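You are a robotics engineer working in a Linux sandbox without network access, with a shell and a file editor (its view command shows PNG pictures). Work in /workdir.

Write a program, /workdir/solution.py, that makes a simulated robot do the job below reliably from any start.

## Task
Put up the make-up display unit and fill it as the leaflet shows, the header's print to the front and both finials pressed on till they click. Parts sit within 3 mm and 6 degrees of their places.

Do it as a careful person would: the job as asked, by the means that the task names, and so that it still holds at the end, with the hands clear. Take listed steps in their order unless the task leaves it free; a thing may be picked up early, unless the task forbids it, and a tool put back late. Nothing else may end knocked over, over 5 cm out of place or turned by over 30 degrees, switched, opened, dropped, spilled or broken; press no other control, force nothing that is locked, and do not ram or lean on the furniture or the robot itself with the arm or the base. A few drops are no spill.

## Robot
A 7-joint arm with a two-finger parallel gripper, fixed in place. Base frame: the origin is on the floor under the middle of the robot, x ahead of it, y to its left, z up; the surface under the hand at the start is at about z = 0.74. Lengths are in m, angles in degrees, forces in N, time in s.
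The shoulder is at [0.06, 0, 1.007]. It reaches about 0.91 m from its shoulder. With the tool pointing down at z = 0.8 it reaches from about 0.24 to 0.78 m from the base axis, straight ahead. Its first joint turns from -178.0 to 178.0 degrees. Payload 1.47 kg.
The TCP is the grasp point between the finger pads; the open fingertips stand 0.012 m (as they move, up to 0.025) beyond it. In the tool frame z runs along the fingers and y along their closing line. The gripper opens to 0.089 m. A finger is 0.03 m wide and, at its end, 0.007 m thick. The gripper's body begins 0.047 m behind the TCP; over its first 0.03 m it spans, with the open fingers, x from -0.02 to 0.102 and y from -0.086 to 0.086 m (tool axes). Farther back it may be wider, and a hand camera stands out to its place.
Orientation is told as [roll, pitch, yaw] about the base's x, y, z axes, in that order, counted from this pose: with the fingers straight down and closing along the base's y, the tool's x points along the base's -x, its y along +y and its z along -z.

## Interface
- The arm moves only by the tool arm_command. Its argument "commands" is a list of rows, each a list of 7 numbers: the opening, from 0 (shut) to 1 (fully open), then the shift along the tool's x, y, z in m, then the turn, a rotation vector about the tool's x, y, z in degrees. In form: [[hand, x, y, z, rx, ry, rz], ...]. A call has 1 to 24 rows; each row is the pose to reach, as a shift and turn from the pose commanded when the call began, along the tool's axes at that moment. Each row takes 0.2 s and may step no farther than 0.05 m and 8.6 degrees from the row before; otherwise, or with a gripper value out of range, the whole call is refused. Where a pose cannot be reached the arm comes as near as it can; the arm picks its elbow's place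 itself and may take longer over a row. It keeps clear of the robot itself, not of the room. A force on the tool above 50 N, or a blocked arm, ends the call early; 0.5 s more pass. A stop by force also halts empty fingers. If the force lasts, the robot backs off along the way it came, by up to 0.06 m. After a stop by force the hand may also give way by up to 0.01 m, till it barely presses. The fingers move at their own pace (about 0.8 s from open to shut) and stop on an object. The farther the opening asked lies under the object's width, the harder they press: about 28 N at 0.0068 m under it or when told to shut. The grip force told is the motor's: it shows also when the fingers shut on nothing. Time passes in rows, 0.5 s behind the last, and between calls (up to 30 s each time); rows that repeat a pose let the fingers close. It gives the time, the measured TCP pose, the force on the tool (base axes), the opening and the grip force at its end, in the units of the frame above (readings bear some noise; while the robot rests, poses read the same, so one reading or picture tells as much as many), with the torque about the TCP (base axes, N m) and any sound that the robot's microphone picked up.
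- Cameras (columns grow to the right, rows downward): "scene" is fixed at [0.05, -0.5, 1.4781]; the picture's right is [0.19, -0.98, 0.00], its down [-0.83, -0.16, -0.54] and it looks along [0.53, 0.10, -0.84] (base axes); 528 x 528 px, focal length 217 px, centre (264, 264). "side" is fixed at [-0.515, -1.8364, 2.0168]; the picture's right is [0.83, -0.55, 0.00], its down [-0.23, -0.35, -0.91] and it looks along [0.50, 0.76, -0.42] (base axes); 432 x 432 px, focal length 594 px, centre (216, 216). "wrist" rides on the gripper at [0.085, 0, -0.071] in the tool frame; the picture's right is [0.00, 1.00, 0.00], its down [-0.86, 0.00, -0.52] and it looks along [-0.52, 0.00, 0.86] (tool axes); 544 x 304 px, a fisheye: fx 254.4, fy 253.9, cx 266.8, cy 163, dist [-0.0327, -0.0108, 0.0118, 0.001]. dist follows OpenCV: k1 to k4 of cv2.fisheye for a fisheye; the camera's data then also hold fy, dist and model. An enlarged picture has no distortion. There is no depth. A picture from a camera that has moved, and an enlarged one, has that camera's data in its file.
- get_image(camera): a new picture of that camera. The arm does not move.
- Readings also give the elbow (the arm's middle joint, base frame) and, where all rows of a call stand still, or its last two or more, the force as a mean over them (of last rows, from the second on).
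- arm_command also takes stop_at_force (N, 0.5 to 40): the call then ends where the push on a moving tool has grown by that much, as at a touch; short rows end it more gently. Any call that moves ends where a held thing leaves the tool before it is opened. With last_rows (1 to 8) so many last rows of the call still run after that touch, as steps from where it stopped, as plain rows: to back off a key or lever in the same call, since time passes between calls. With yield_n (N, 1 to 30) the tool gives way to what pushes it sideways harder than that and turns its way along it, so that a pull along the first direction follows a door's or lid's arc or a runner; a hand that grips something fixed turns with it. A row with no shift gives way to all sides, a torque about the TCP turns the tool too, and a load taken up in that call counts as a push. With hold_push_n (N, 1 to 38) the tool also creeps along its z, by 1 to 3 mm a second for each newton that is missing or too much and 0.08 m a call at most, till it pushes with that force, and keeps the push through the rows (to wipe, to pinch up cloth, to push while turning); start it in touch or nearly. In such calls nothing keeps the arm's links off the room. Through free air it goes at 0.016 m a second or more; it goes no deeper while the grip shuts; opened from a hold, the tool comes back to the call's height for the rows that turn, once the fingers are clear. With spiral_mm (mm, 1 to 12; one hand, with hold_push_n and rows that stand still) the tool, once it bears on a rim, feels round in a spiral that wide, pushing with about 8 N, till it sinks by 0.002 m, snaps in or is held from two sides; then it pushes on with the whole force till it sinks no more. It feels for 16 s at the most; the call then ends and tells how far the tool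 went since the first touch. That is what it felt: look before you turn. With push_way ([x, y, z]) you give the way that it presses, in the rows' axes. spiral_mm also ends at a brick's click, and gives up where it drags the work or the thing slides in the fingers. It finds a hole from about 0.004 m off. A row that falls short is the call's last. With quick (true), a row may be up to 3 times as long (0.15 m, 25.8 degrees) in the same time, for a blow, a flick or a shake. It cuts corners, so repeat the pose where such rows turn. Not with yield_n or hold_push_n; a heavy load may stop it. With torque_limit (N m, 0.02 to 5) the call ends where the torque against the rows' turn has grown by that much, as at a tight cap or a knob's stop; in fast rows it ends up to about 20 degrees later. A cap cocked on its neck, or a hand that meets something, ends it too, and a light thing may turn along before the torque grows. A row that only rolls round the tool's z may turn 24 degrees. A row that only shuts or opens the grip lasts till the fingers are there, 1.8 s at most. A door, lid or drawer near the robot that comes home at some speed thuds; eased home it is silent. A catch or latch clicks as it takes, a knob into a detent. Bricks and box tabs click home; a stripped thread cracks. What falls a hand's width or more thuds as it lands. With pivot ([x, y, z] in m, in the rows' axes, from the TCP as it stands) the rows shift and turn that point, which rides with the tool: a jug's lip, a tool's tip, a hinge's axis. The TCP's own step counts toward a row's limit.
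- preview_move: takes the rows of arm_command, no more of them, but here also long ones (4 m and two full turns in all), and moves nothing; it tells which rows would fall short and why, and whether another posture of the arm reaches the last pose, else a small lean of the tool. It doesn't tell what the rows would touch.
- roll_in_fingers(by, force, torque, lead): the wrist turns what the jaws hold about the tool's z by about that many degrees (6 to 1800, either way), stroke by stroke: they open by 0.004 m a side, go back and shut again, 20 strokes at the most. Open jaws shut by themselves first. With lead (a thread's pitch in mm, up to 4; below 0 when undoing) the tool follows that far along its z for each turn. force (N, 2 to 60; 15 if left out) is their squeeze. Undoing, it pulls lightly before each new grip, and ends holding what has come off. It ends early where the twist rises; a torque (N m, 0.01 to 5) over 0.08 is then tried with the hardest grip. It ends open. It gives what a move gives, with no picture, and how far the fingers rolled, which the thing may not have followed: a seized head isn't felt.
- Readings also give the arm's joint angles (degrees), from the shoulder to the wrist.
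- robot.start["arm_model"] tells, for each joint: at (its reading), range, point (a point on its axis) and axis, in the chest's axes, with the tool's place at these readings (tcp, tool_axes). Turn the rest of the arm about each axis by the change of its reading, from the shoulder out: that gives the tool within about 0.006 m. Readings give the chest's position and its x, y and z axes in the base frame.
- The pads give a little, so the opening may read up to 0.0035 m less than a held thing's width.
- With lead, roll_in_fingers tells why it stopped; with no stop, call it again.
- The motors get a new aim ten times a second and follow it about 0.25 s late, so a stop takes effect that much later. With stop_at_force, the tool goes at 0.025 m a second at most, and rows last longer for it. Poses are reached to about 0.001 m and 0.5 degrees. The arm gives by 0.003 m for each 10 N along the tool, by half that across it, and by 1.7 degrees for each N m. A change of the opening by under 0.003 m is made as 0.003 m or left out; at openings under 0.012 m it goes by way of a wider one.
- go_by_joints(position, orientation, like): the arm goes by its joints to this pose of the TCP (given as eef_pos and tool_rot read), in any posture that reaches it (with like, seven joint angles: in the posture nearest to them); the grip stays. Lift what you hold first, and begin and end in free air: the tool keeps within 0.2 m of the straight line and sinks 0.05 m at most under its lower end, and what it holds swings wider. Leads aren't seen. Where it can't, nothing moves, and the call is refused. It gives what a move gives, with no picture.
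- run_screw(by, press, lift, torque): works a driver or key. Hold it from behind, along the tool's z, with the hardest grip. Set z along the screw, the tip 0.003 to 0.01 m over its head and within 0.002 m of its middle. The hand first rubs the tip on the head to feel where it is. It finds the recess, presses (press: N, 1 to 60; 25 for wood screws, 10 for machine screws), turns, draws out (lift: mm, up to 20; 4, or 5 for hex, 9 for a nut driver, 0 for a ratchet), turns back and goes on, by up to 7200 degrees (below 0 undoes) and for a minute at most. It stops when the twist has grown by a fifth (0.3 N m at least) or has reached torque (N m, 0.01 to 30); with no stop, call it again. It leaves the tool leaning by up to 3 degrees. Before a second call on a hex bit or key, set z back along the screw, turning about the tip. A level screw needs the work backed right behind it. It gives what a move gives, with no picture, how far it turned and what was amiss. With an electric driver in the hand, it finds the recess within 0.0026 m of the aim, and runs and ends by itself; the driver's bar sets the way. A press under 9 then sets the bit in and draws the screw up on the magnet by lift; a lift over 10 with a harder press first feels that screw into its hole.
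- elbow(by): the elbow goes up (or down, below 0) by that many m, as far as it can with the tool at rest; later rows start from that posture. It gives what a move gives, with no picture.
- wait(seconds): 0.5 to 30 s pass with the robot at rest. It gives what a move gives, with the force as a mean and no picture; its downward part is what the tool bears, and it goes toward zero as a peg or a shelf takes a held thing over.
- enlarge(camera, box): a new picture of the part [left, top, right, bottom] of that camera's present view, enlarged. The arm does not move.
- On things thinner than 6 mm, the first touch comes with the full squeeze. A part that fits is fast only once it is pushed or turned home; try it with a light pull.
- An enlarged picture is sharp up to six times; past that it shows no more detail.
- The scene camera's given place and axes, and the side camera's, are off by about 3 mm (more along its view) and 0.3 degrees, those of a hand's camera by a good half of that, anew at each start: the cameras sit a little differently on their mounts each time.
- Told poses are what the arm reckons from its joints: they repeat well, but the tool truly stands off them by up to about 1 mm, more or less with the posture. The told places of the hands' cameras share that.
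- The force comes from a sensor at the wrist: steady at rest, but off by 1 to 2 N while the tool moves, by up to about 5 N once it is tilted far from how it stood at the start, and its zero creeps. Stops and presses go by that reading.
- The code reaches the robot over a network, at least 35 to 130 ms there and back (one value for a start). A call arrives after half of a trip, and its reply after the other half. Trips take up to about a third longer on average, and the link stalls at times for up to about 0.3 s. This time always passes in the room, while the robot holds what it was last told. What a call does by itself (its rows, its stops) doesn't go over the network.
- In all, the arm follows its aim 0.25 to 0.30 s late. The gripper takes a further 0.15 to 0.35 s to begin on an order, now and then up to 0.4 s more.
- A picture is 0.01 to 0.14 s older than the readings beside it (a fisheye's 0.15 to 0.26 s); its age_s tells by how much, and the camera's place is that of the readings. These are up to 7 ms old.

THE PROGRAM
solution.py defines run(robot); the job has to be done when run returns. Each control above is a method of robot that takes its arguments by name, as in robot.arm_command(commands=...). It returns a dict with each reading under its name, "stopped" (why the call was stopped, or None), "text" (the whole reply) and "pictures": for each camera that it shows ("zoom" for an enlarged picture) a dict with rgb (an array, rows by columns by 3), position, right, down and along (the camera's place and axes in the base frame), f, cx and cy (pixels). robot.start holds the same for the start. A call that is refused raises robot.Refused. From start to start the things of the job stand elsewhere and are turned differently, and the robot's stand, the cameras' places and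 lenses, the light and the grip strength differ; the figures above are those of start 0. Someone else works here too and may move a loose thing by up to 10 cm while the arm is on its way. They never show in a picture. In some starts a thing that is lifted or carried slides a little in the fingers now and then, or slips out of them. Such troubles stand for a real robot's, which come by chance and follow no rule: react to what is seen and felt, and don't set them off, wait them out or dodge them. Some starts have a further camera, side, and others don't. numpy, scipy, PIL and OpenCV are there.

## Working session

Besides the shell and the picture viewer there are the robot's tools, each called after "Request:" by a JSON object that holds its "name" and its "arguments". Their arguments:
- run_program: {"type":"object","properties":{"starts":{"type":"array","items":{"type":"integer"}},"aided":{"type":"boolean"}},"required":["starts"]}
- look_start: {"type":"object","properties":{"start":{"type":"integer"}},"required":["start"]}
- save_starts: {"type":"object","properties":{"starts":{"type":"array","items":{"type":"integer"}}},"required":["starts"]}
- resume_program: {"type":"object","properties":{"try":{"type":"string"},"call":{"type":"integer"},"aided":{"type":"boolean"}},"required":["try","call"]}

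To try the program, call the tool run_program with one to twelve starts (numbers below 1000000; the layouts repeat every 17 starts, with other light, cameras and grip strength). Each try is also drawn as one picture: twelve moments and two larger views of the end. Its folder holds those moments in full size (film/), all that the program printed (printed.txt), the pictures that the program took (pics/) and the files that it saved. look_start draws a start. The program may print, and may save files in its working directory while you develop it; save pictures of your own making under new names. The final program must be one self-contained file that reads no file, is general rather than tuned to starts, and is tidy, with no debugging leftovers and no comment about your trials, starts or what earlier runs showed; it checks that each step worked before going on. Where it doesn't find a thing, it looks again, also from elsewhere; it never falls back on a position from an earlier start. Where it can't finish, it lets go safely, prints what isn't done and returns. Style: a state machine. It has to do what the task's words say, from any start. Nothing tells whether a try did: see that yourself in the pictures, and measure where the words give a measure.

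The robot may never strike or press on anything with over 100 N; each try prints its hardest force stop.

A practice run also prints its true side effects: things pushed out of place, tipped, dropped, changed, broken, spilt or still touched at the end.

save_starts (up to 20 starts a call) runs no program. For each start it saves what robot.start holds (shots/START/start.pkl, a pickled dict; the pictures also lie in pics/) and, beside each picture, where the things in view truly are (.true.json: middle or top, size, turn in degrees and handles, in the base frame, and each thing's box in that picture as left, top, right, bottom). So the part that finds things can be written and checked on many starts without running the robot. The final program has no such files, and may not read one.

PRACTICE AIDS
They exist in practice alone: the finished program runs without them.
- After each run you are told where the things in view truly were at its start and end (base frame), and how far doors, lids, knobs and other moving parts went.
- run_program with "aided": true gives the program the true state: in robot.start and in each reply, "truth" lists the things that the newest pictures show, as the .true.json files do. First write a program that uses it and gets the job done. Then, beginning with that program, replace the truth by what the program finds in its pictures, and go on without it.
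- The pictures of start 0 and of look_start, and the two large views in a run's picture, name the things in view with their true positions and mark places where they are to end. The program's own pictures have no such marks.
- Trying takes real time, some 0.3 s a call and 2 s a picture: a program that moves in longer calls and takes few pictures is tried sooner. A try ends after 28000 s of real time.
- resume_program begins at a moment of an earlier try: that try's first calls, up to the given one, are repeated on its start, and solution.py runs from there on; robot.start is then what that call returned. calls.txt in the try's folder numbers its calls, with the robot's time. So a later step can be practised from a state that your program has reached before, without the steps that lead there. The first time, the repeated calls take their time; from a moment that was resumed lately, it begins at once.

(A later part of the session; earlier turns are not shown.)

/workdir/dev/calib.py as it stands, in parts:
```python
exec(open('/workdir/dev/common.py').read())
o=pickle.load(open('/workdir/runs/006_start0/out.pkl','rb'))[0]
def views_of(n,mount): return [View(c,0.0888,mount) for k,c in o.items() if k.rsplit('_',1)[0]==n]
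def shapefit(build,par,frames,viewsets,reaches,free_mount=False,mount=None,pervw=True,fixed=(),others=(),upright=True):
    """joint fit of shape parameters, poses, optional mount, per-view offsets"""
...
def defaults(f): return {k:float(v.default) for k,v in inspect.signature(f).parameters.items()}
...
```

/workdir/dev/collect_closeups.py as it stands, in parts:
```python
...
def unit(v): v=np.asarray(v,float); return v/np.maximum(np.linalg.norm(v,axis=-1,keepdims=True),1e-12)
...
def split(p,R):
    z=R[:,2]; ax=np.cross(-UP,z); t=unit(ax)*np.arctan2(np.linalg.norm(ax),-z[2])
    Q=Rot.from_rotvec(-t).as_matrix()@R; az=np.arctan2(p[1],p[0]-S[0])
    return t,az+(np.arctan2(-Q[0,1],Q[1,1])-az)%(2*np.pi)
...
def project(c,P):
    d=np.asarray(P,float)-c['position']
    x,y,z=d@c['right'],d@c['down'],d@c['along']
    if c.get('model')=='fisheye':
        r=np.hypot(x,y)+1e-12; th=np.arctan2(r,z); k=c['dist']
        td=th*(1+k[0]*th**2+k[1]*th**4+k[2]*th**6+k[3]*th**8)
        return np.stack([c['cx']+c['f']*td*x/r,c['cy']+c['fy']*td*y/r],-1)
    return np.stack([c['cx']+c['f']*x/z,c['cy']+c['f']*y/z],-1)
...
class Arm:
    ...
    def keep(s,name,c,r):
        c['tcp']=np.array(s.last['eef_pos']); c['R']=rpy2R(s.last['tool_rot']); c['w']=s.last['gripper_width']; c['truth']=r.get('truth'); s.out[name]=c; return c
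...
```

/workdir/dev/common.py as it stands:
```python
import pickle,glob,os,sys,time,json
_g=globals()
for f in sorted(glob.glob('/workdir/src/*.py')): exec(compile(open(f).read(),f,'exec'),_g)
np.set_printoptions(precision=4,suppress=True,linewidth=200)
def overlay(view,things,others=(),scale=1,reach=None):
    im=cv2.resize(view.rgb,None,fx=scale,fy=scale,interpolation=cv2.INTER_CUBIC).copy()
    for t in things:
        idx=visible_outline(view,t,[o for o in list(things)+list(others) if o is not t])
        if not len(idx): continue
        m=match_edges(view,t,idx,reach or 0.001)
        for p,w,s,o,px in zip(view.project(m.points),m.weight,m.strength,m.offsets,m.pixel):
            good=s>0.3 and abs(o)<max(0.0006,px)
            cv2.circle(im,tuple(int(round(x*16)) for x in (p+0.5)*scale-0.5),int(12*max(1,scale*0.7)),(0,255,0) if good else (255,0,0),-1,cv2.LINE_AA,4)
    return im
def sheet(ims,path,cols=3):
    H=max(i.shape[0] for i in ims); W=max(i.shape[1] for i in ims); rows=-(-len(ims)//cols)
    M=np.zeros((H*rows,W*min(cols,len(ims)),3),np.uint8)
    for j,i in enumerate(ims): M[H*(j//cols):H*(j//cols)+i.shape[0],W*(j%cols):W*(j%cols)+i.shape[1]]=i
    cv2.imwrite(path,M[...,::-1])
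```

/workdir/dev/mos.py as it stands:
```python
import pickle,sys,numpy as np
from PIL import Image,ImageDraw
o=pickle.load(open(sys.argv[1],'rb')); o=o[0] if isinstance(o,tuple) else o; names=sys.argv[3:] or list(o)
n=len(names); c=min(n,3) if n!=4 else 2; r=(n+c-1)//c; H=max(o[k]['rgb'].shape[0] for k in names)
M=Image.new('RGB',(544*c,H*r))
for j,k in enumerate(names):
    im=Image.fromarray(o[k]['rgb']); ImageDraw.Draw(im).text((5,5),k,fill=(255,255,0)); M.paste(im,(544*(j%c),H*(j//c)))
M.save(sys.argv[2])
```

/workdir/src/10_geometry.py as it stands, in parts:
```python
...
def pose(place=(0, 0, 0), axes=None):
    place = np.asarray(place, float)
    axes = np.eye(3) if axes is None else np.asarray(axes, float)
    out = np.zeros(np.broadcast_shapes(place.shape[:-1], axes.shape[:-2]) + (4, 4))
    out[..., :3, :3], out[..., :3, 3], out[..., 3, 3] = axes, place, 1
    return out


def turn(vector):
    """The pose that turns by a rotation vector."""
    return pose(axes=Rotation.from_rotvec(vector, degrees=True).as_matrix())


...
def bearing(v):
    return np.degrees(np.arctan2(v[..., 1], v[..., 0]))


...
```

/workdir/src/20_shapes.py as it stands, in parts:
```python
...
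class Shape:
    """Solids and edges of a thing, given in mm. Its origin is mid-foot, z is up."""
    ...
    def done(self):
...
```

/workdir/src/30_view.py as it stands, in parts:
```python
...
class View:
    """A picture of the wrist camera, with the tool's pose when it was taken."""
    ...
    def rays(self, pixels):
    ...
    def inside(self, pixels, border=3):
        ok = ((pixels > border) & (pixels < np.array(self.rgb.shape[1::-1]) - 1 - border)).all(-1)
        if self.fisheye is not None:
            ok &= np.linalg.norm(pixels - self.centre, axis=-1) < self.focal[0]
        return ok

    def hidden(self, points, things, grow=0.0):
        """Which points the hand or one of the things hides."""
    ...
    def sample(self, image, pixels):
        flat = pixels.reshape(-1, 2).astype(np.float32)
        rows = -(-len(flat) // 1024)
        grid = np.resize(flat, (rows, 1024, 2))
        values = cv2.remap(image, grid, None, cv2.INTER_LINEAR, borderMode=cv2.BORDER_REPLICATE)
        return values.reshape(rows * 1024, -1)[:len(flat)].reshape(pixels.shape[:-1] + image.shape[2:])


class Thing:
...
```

View /workdir/v/a.png

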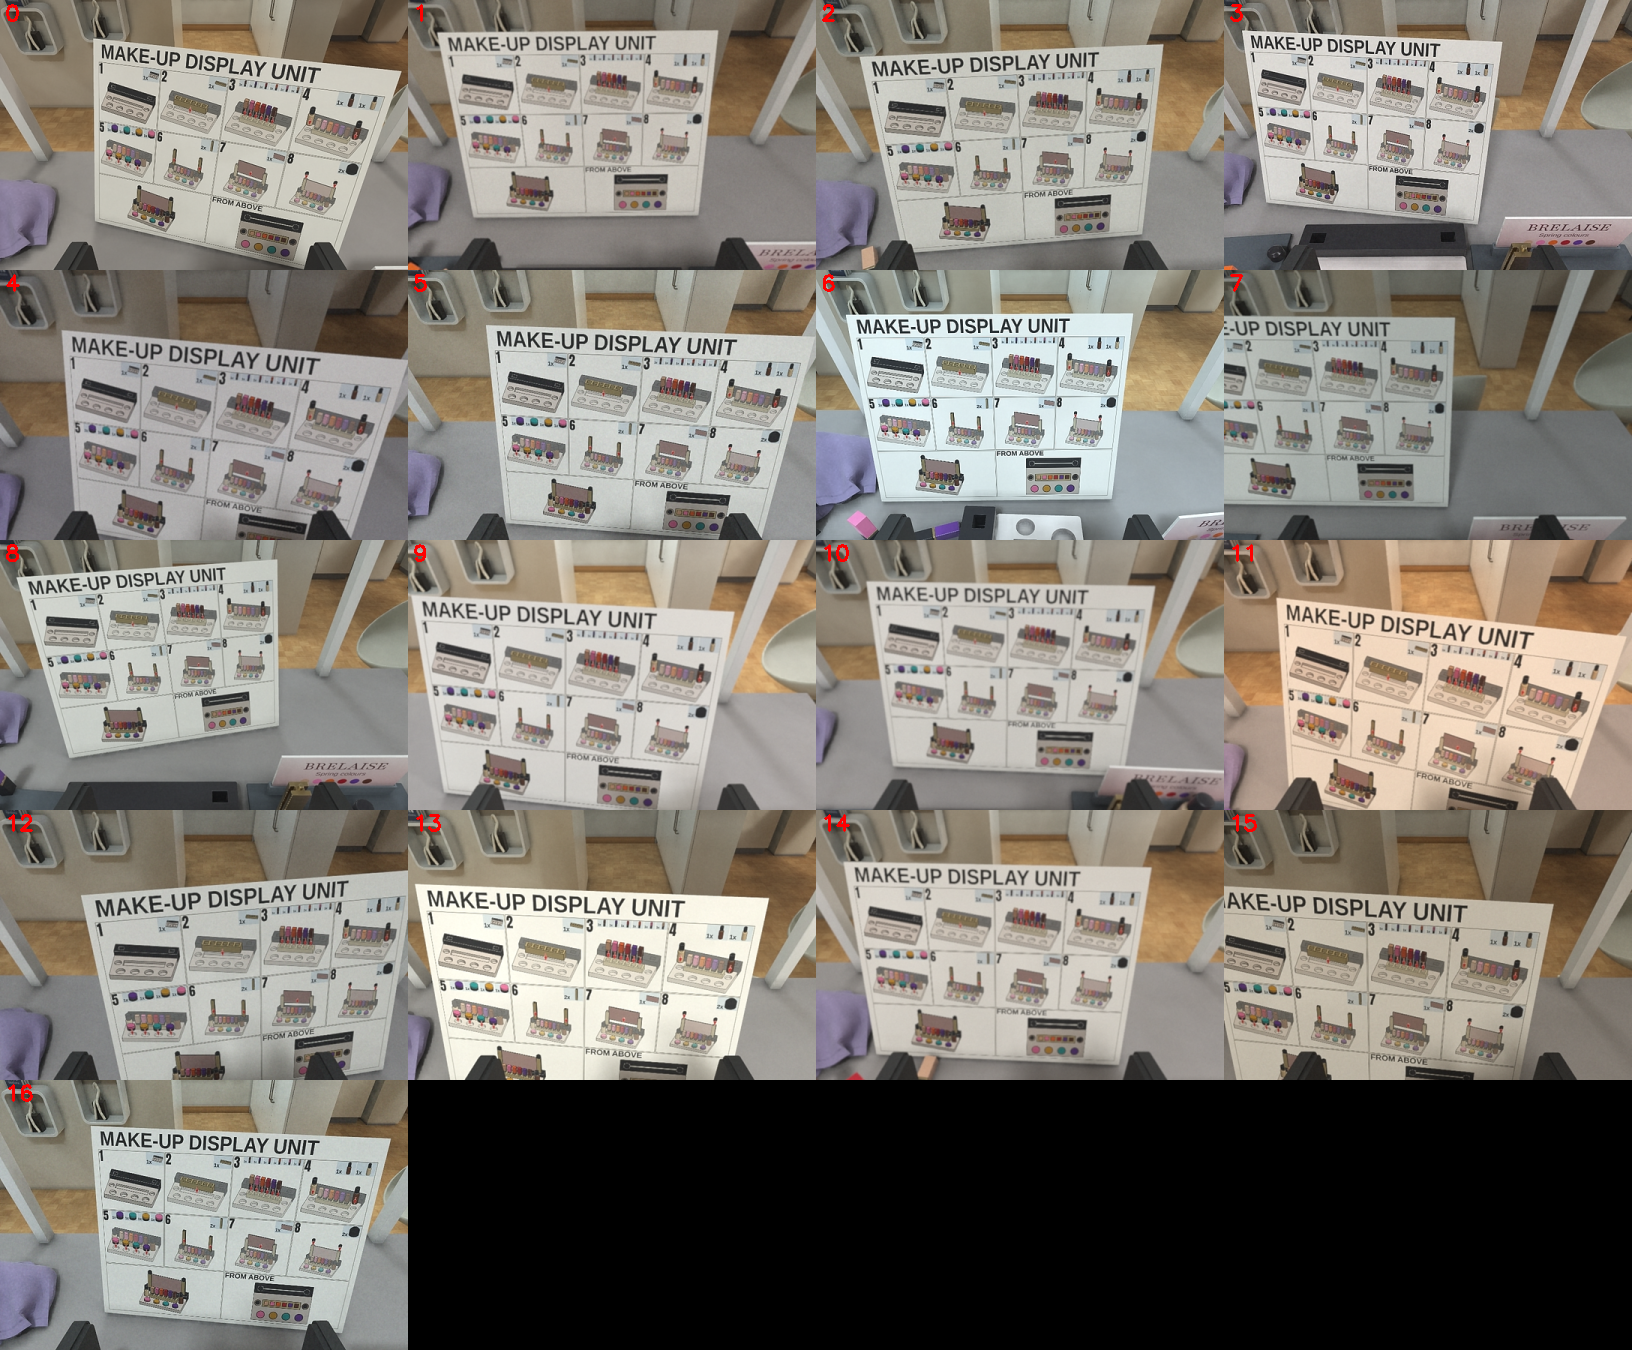

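```bash
cd /workdir && cat >> dev/common.py <<'EOF'
def load_survey(s,kinds='z',mount=None):
    f=sorted(glob.glob(f'/workdir/runs/00[78]_start{s}/out.pkl'))[-1]
    o=pickle.load(open(f,'rb'))[0]
    tr={}
    for c in o.values():
        for t in c['truth'] or []: tr[(t['name'],tuple(t['centre']))]=t
    return [View(o[f'{k}{j}'],0.0888,CAMERA_MOUNT if mount is None else mount) for k in kinds for j in range(8)],list(tr.values())
EOF
cat > dev/ortho.py <<'EOF'
exec(open('/workdir/dev/common.py').read())
ims=[]
for s in map(int,sys.argv[1:]):
    vs,tr=load_survey(s)
    xs=np.arange(0.95,0.24,-0.0016); ys=np.arange(0.66,-0.66,-0.0016)
    P=np.stack([*np.meshgrid(xs,ys,indexing='ij'),np.full((len(xs),len(ys)),0.748)],-1).reshape(-1,3)
    best=np.full(len(P),-1.0); out=np.zeros((len(P),3))
    for v in vs:
        px=v.project(P); ok=v.inside(px); ok[ok]=~v.hidden(P[ok],[])
        q=np.where(ok,unit(v.eye-P)[:,2],-1); k=q>best; out[k]=v.sample(v.rgb,px[k]); best[k]=q[k]
    im=out.reshape(len(xs),len(ys),3).astype(np.uint8).copy(); cv2.putText(im,str(s),(5,25),0,0.9,(255,0,0),2); ims.append(im)
sheet(ims,'/workdir/v/a.png',2)
EOF
python3 dev/ortho.py 0 1 2 3 4 6 && cp v/a.png v/b.png && python3 dev/ortho.py 7 8 9 11 13 16
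```

```text
(no output)
```

View /workdir/v/b.png

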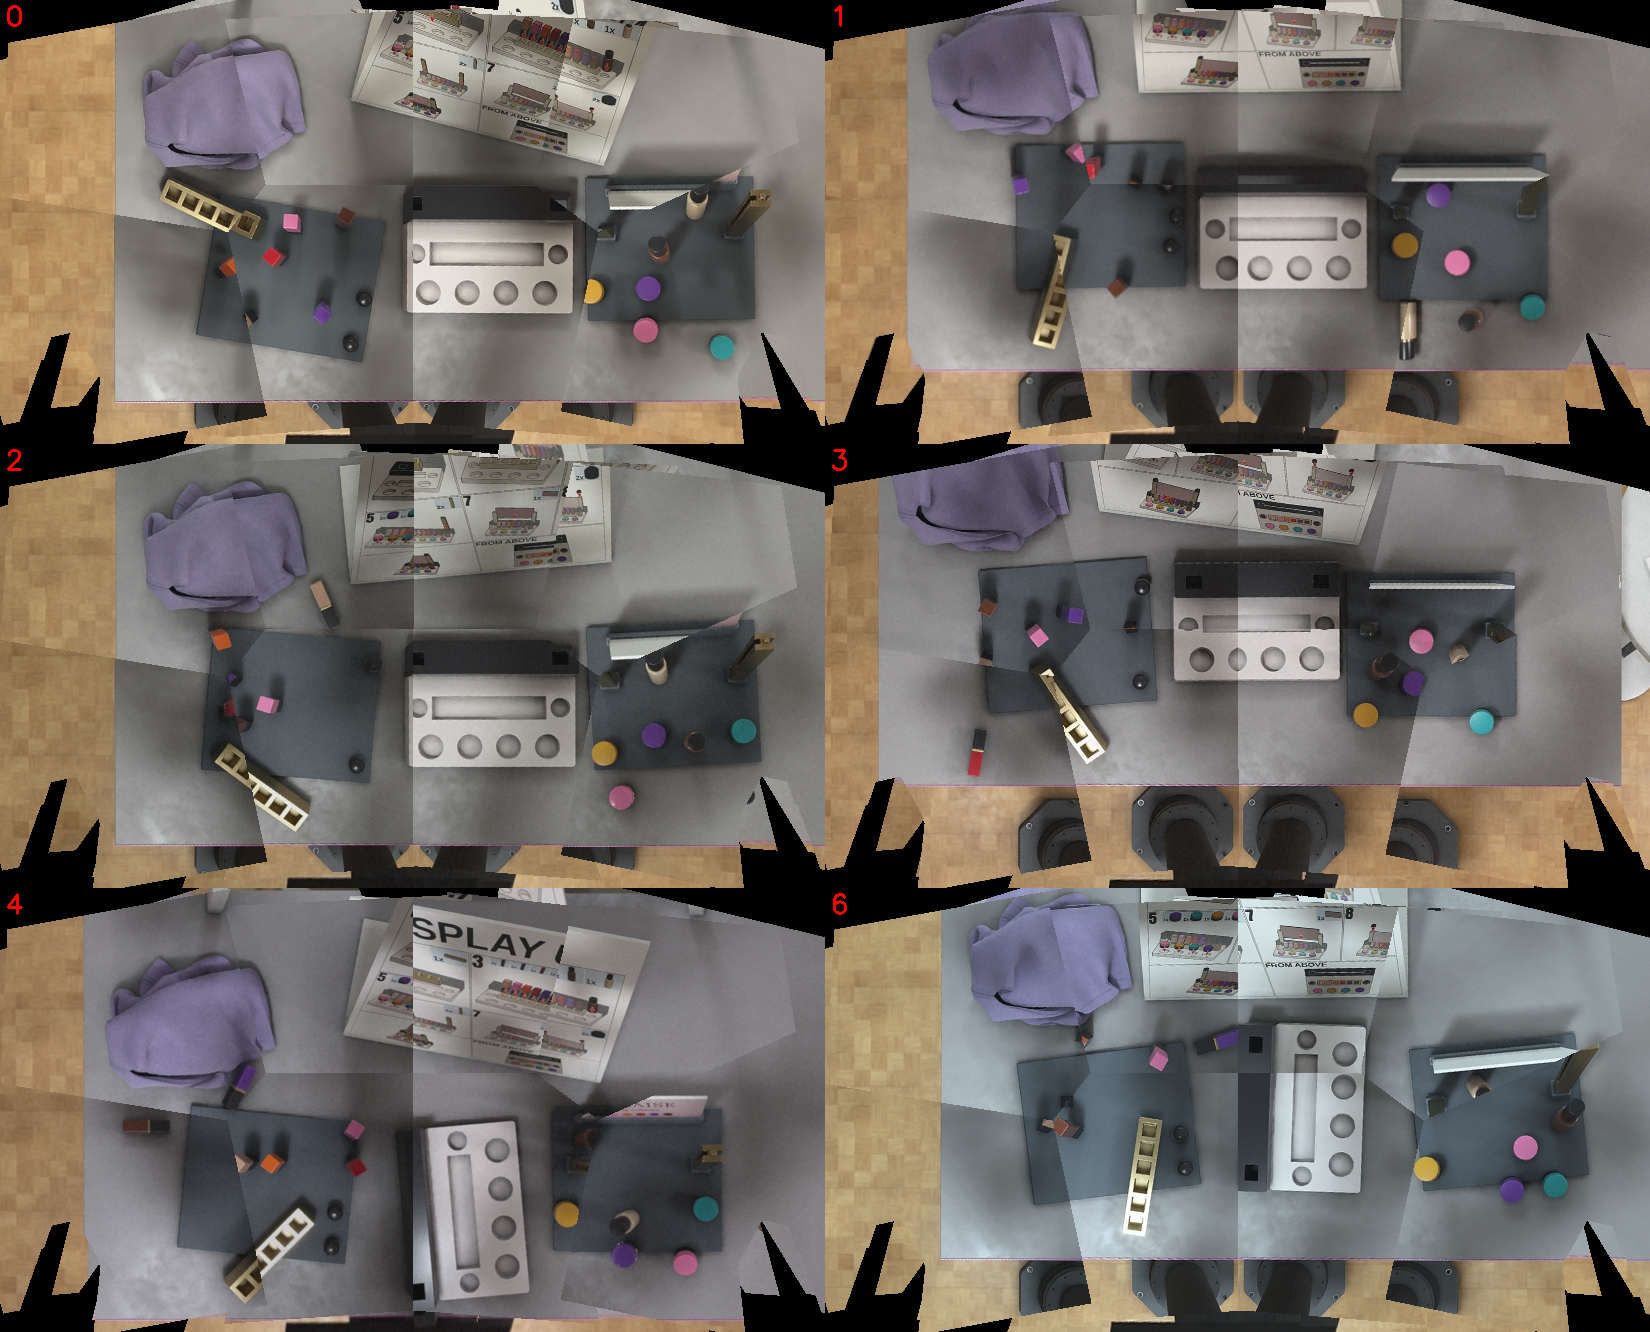

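View /workdir/v/a.png

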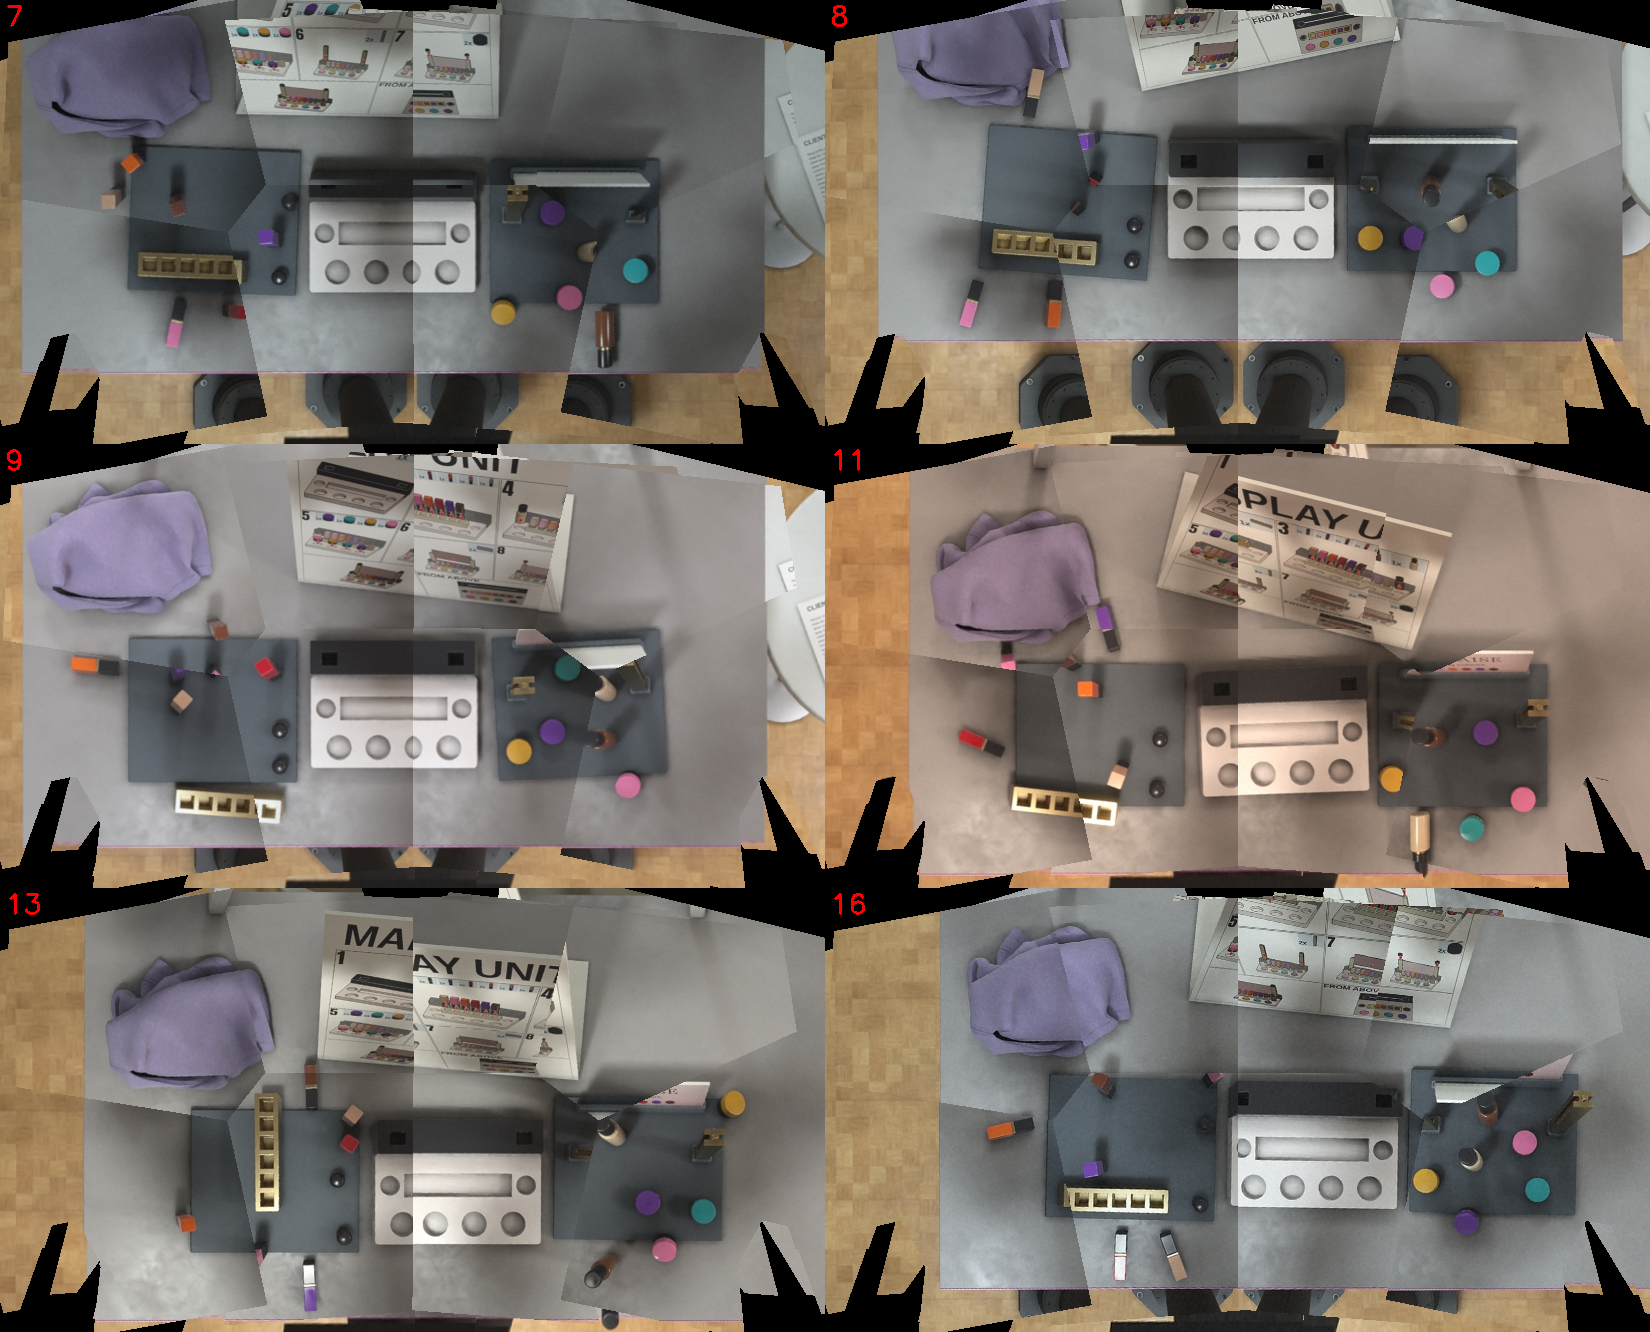

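```bash
cd /workdir && python3 dev/mos.py runs/006_start0/out.pkl v/a.png head_0 head_1 head_6 post_0 post_1 post_6 cloth_0 cloth_6 matl_5
```

```text
(no output)
```

View /workdir/v/a.png

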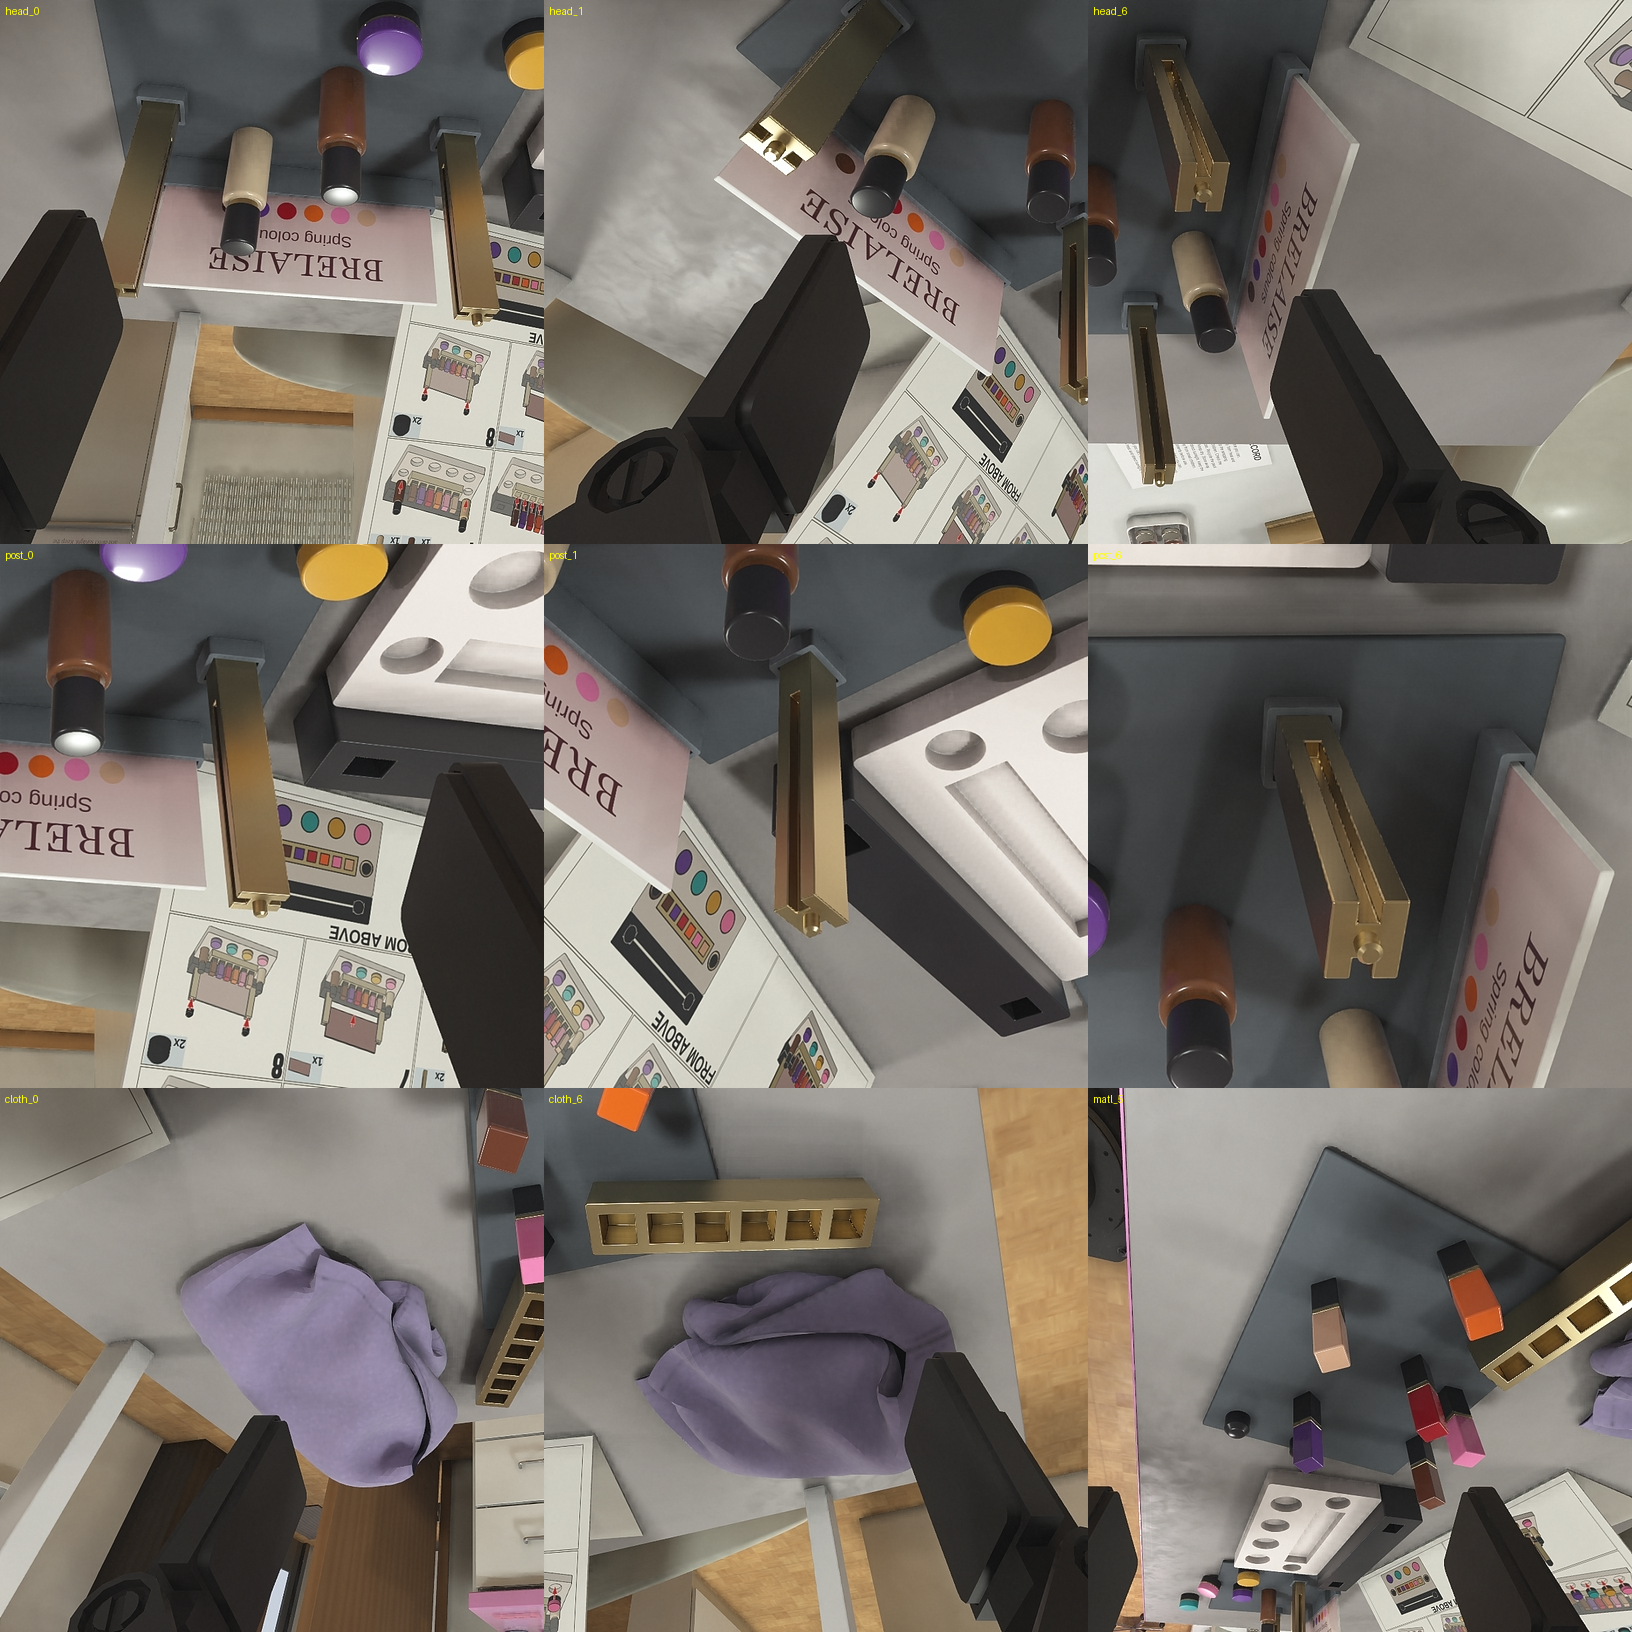

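```bash
cd /workdir && cat > dev/calib3.py <<'EOF'
exec(open('/workdir/dev/calib.py').read().split("if __name__")[0])
mount=pickle.load(open('/workdir/dev/mount0.pkl','rb'))
V={k:View(c,0.0888,mount) for k,c in o.items()}
def tri(*obs):
    A=np.zeros((3,3)); b=np.zeros(3)
    for k,u,v in obs:
        d=V[k].rays(np.array([u%544,v%544],float)); M=np.eye(3)-np.outer(d,d); A+=M; b+=M@V[k].eye
    p=np.linalg.solve(A,b); return np.round(p*1000,1),np.round([np.linalg.norm(V[k].project(p)-[u%544,v%544]) for k,u,v in obs],1)
print('head top near base',tri(('head_0',436,302),('head_6',1357,144),('post_0',205,888),('post_1',671,891),('post_6',1610,873)))
print('head top far',tri(('head_0',146,285),('head_1',716,179),('head_6',1267,415)))
print('head at stand',tri(('head_6',1299,75),('post_6',1518,765),('post_1',690,742),('post_0',197,757)))
print('stand corner',tri(('post_6',1530,757),('head_6',1306,70)),tri(('post_6',1498,752),('post_1',703,754),('post_0',203,747)))
print('holder',tri(('post_6',1341,706),('head_6',1186,40)),tri(('post_6',1266,707),('head_6',1140,40),('post_0',264,654)))
print('cloth tip',tri(('cloth_0',305,1224),('cloth_6',637,1380)),'fold',tri(('cloth_0',413,1470),('cloth_6',893,1392)))
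RE=[0.003,0.002,0.002,0.0015,0.001,0.001,0.0007,0.0007,0.0007]
def head(L=198,T=4,H=95):
    s=Shape('h',4,1); s.box((L,T),(20,H),'h',bevel=0.3,foot=0); return s.done()
a=tri(('head_0',436,302),('head_6',1357,144),('post_0',205,888))[0]/1000; b=tri(('head_0',146,285),('head_1',716,179),('head_6',1267,415))[0]/1000
F=pose((a+b)/2-[0,0,0.095])@turn([0,0,bearing(b-a)])
vs=views_of('head',mount)+views_of('post',mount)
sh,Fs,_,_=shapefit(head,defaults(head),[F],[vs],RE,False,mount,True,fixed=['H'],upright=False)
ims=[overlay(V[k],[Thing('b',sh,Fs[0])]) for k in ('head_0','head_6','post_6')]
def mat(L=270,W=230):
    s=Shape('m',8,2); s.box((L,W),(0,8),'m',bevel=1,corner=2); return s.done()
for n,F in (('matr',pose([0.552,-0.413,0.74])@turn([0,0,-89])),('matl',pose([0.505,0.197,0.74])@turn([0,0,-99]))):
    sh,Fs,_,_=shapefit(mat,defaults(mat),[F],[views_of(n,mount)],[0.012,0.01,0.008,0.005,0.004]+RE,False,mount,False)
    ims.append(overlay(V[n+'_7'],[Thing('b',sh,Fs[0])]))
# cloth visual hull
g=np.stack(np.meshgrid(np.arange(0.66,0.92,0.01),np.arange(0.45,0.15,-0.0125),np.arange(0.74,0.86,0.002),indexing='ij'),-1); P=g.reshape(-1,3); keep=np.ones(len(P),bool); seen=np.zeros(len(P))
vs,_=load_survey(0,'zw',mount)
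for v in views_of('cloth',mount)+vs+views_of('matl',mount):
    hsv=cv2.cvtColor(cv2.GaussianBlur(v.rgb,(0,0),1),cv2.COLOR_RGB2HSV); m=((abs(hsv[...,0]-131.)<16)&(hsv[...,1]>30))|(hsv[...,2]<45)
    px=v.project(P); ok=v.inside(px); ok[ok]=~v.hidden(P[ok],[]); seen+=ok
    keep&=~ok|(v.sample(cv2.dilate(m.astype(np.float32),np.ones((2,2))),px)>0.3)
H=(keep.reshape(g.shape[:3])*(g[...,2]-0.74)).max(-1)
for r in (H*1000).astype(int)[::-1]: print(' '.join('%2d'%x if x else ' .' for x in r))
sheet(ims,'/workdir/v/a.png')
EOF
python3 dev/calib3.py
```

```text
head top near base (array([ 648.9, -313.3,  848.5]), array([2.2, 3.6, 0.1, 4. , 5.1]))
head top far (array([ 651.4, -509.1,  849.2]), array([0.8, 1.2, 0.6]))
head at stand (array([ 649.7, -313.7,  770.1]), array([4.4, 6. , 6.7, 3.7]))
stand corner (array([ 560.8, -227.4,  984.7]), array([0.3, 0.2])) (array([ 642.4, -309.2,  770.8]), array([3.4, 6.5, 6. ]))
holder (array([ 526.2, -192.7, 1075.9]), array([71643.8, 45204.9])) (array([ 564.3, -299.1,  758.1]), array([1.2, 2.1, 1.6]))
cloth tip (array([744.1, 173.5, 744. ]), array([1. , 0.8])) fold (array([722.9, 375.6, 844.7]), array([0.3, 0.5]))
{'L': 197.55, 'T': 4.05, 'H': 95.0} mad mm 0.073 voff rms [0.12 0.11 0.11]
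   [ 0.6498 -0.4121  0.7542] [ -0.1332  -0.0447 -89.4422]
{'L': 270.08, 'W': 230.27} mad mm 0.266 voff rms [0. 0. 0.]
   [ 0.5531 -0.4131  0.7409] [  0.       0.     -89.4969]
{'L': 270.1, 'W': 229.97} mad mm 0.259 voff rms [0. 0. 0.]
   [0.5058 0.1946 0.7408] [ -0.     -0.    -99.765]
118  .  .  .  .  .  .  .  .  .  .  .  .  .  .  .  .  .  .  .  .  .  .  .  .
 .  .  .  .  .  .  .  .  .  .  .  .  .  .  .  .  .  .  .  .  .  .  .  .  .
 .  .  .  .  .  .  .  .  .  .  .  .  .  .  2  .  .  .  .  .  .  .  .  .  .
 .  .  .  .  .  .  .  4 12  .  .  .  . 12 20 22 20  .  .  .  .  .  .  .  .
 .  .  .  .  .  .  . 12 34 20  .  6 20 28 30 32 32 14  2  .  .  .  .  .  .
 .  .  .  .  .  .  8 26 42 36 10 38 42 44 42 40 42 32 32 28  8  .  .  .  .
 .  .  .  .  .  . 18 36 54 56 50 54 56 56 54 52 50 46 42 30 24  .  .  .  .
 .  .  .  .  .  . 26 42 60 68 68 68 66 66 66 62 58 52 46 32 30  .  .  .  .
 .  . 12 28 22  . 42 58 74 76 80 80 76 74 72 68 64 58 52 36 34 18  .  .  .
 .  . 14 32 50 38 74 84 88 82 86 84 84 80 78 74 68 64 56 46 36 22  .  .  .
 .  . 18 34 52 68 86 96 96 94 94 90 90 86 82 78 74 68 52 46 38 24  .  .  .
 .  . 36 52 66 80 96 104 102 98 98 98 94 92 88 84 80 72 52 46 38 26  .  .  .
 .  . 34 70 86 100 108 112 108 98 104 104 100 98 94 90 84 76 52 44 38 28  .  .  .
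 .  . 44 84 94 108 112 116 114 112 112 108 106 104 100 94 88 58 52 44 36 26  .  .  .
 .  . 34 88 102 108 114 116 118 118 116 114 112 110 106 100 94 58 50 44 34 26  .  .  .
 .  .  . 86 98 108 114 118 118 116 118 118 118 114 110 106 66 58 50 40 34 24 12  .  .
 .  .  . 78 94 108 114 118 118 118 118 118 118 118 116 110 66 58 48 40 32 22  8  .  .
 .  .  . 74 86 102 114 118 118 118 118 118 118 118 118 72 64 56 46 40 30 16  .  .  .
 .  .  . 68 82 98 112 118 118 118 118 118 118 118 118 72 64 54 48 38 26  .  .  .  .
 .  .  . 64 76 88 102 112 118 104 112 118 116 118 78 72 62 54 46 32  .  .  .  .  .
 .  .  .  . 62 68 74 82 86 94 100 106 110 86 78 70 60 46  .  .  .  .  .  .  .
 .  .  .  . 50 58 64 68 76 78 76 74 76 80 76 64 30  .  .  .  .  .  .  .  .
 .  .  .  .  . 40 36  .  . 28 34 30 36 40 44 48 16  .  .  .  .  .  .  .  .
 .  .  .  .  .  .  .  .  .  .  .  .  .  .  .  .  .  .  .  .  .  .  .  .  .
 .  .  .  .  .  .  .  .  .  .  .  .  .  .  .  .  .  .  .  .  .  .  .  .  .
 .  .  .  .  .  .  .  .  .  .  .  .  .  .  .  .  .  .  .  .  .  .  .  .  .
```

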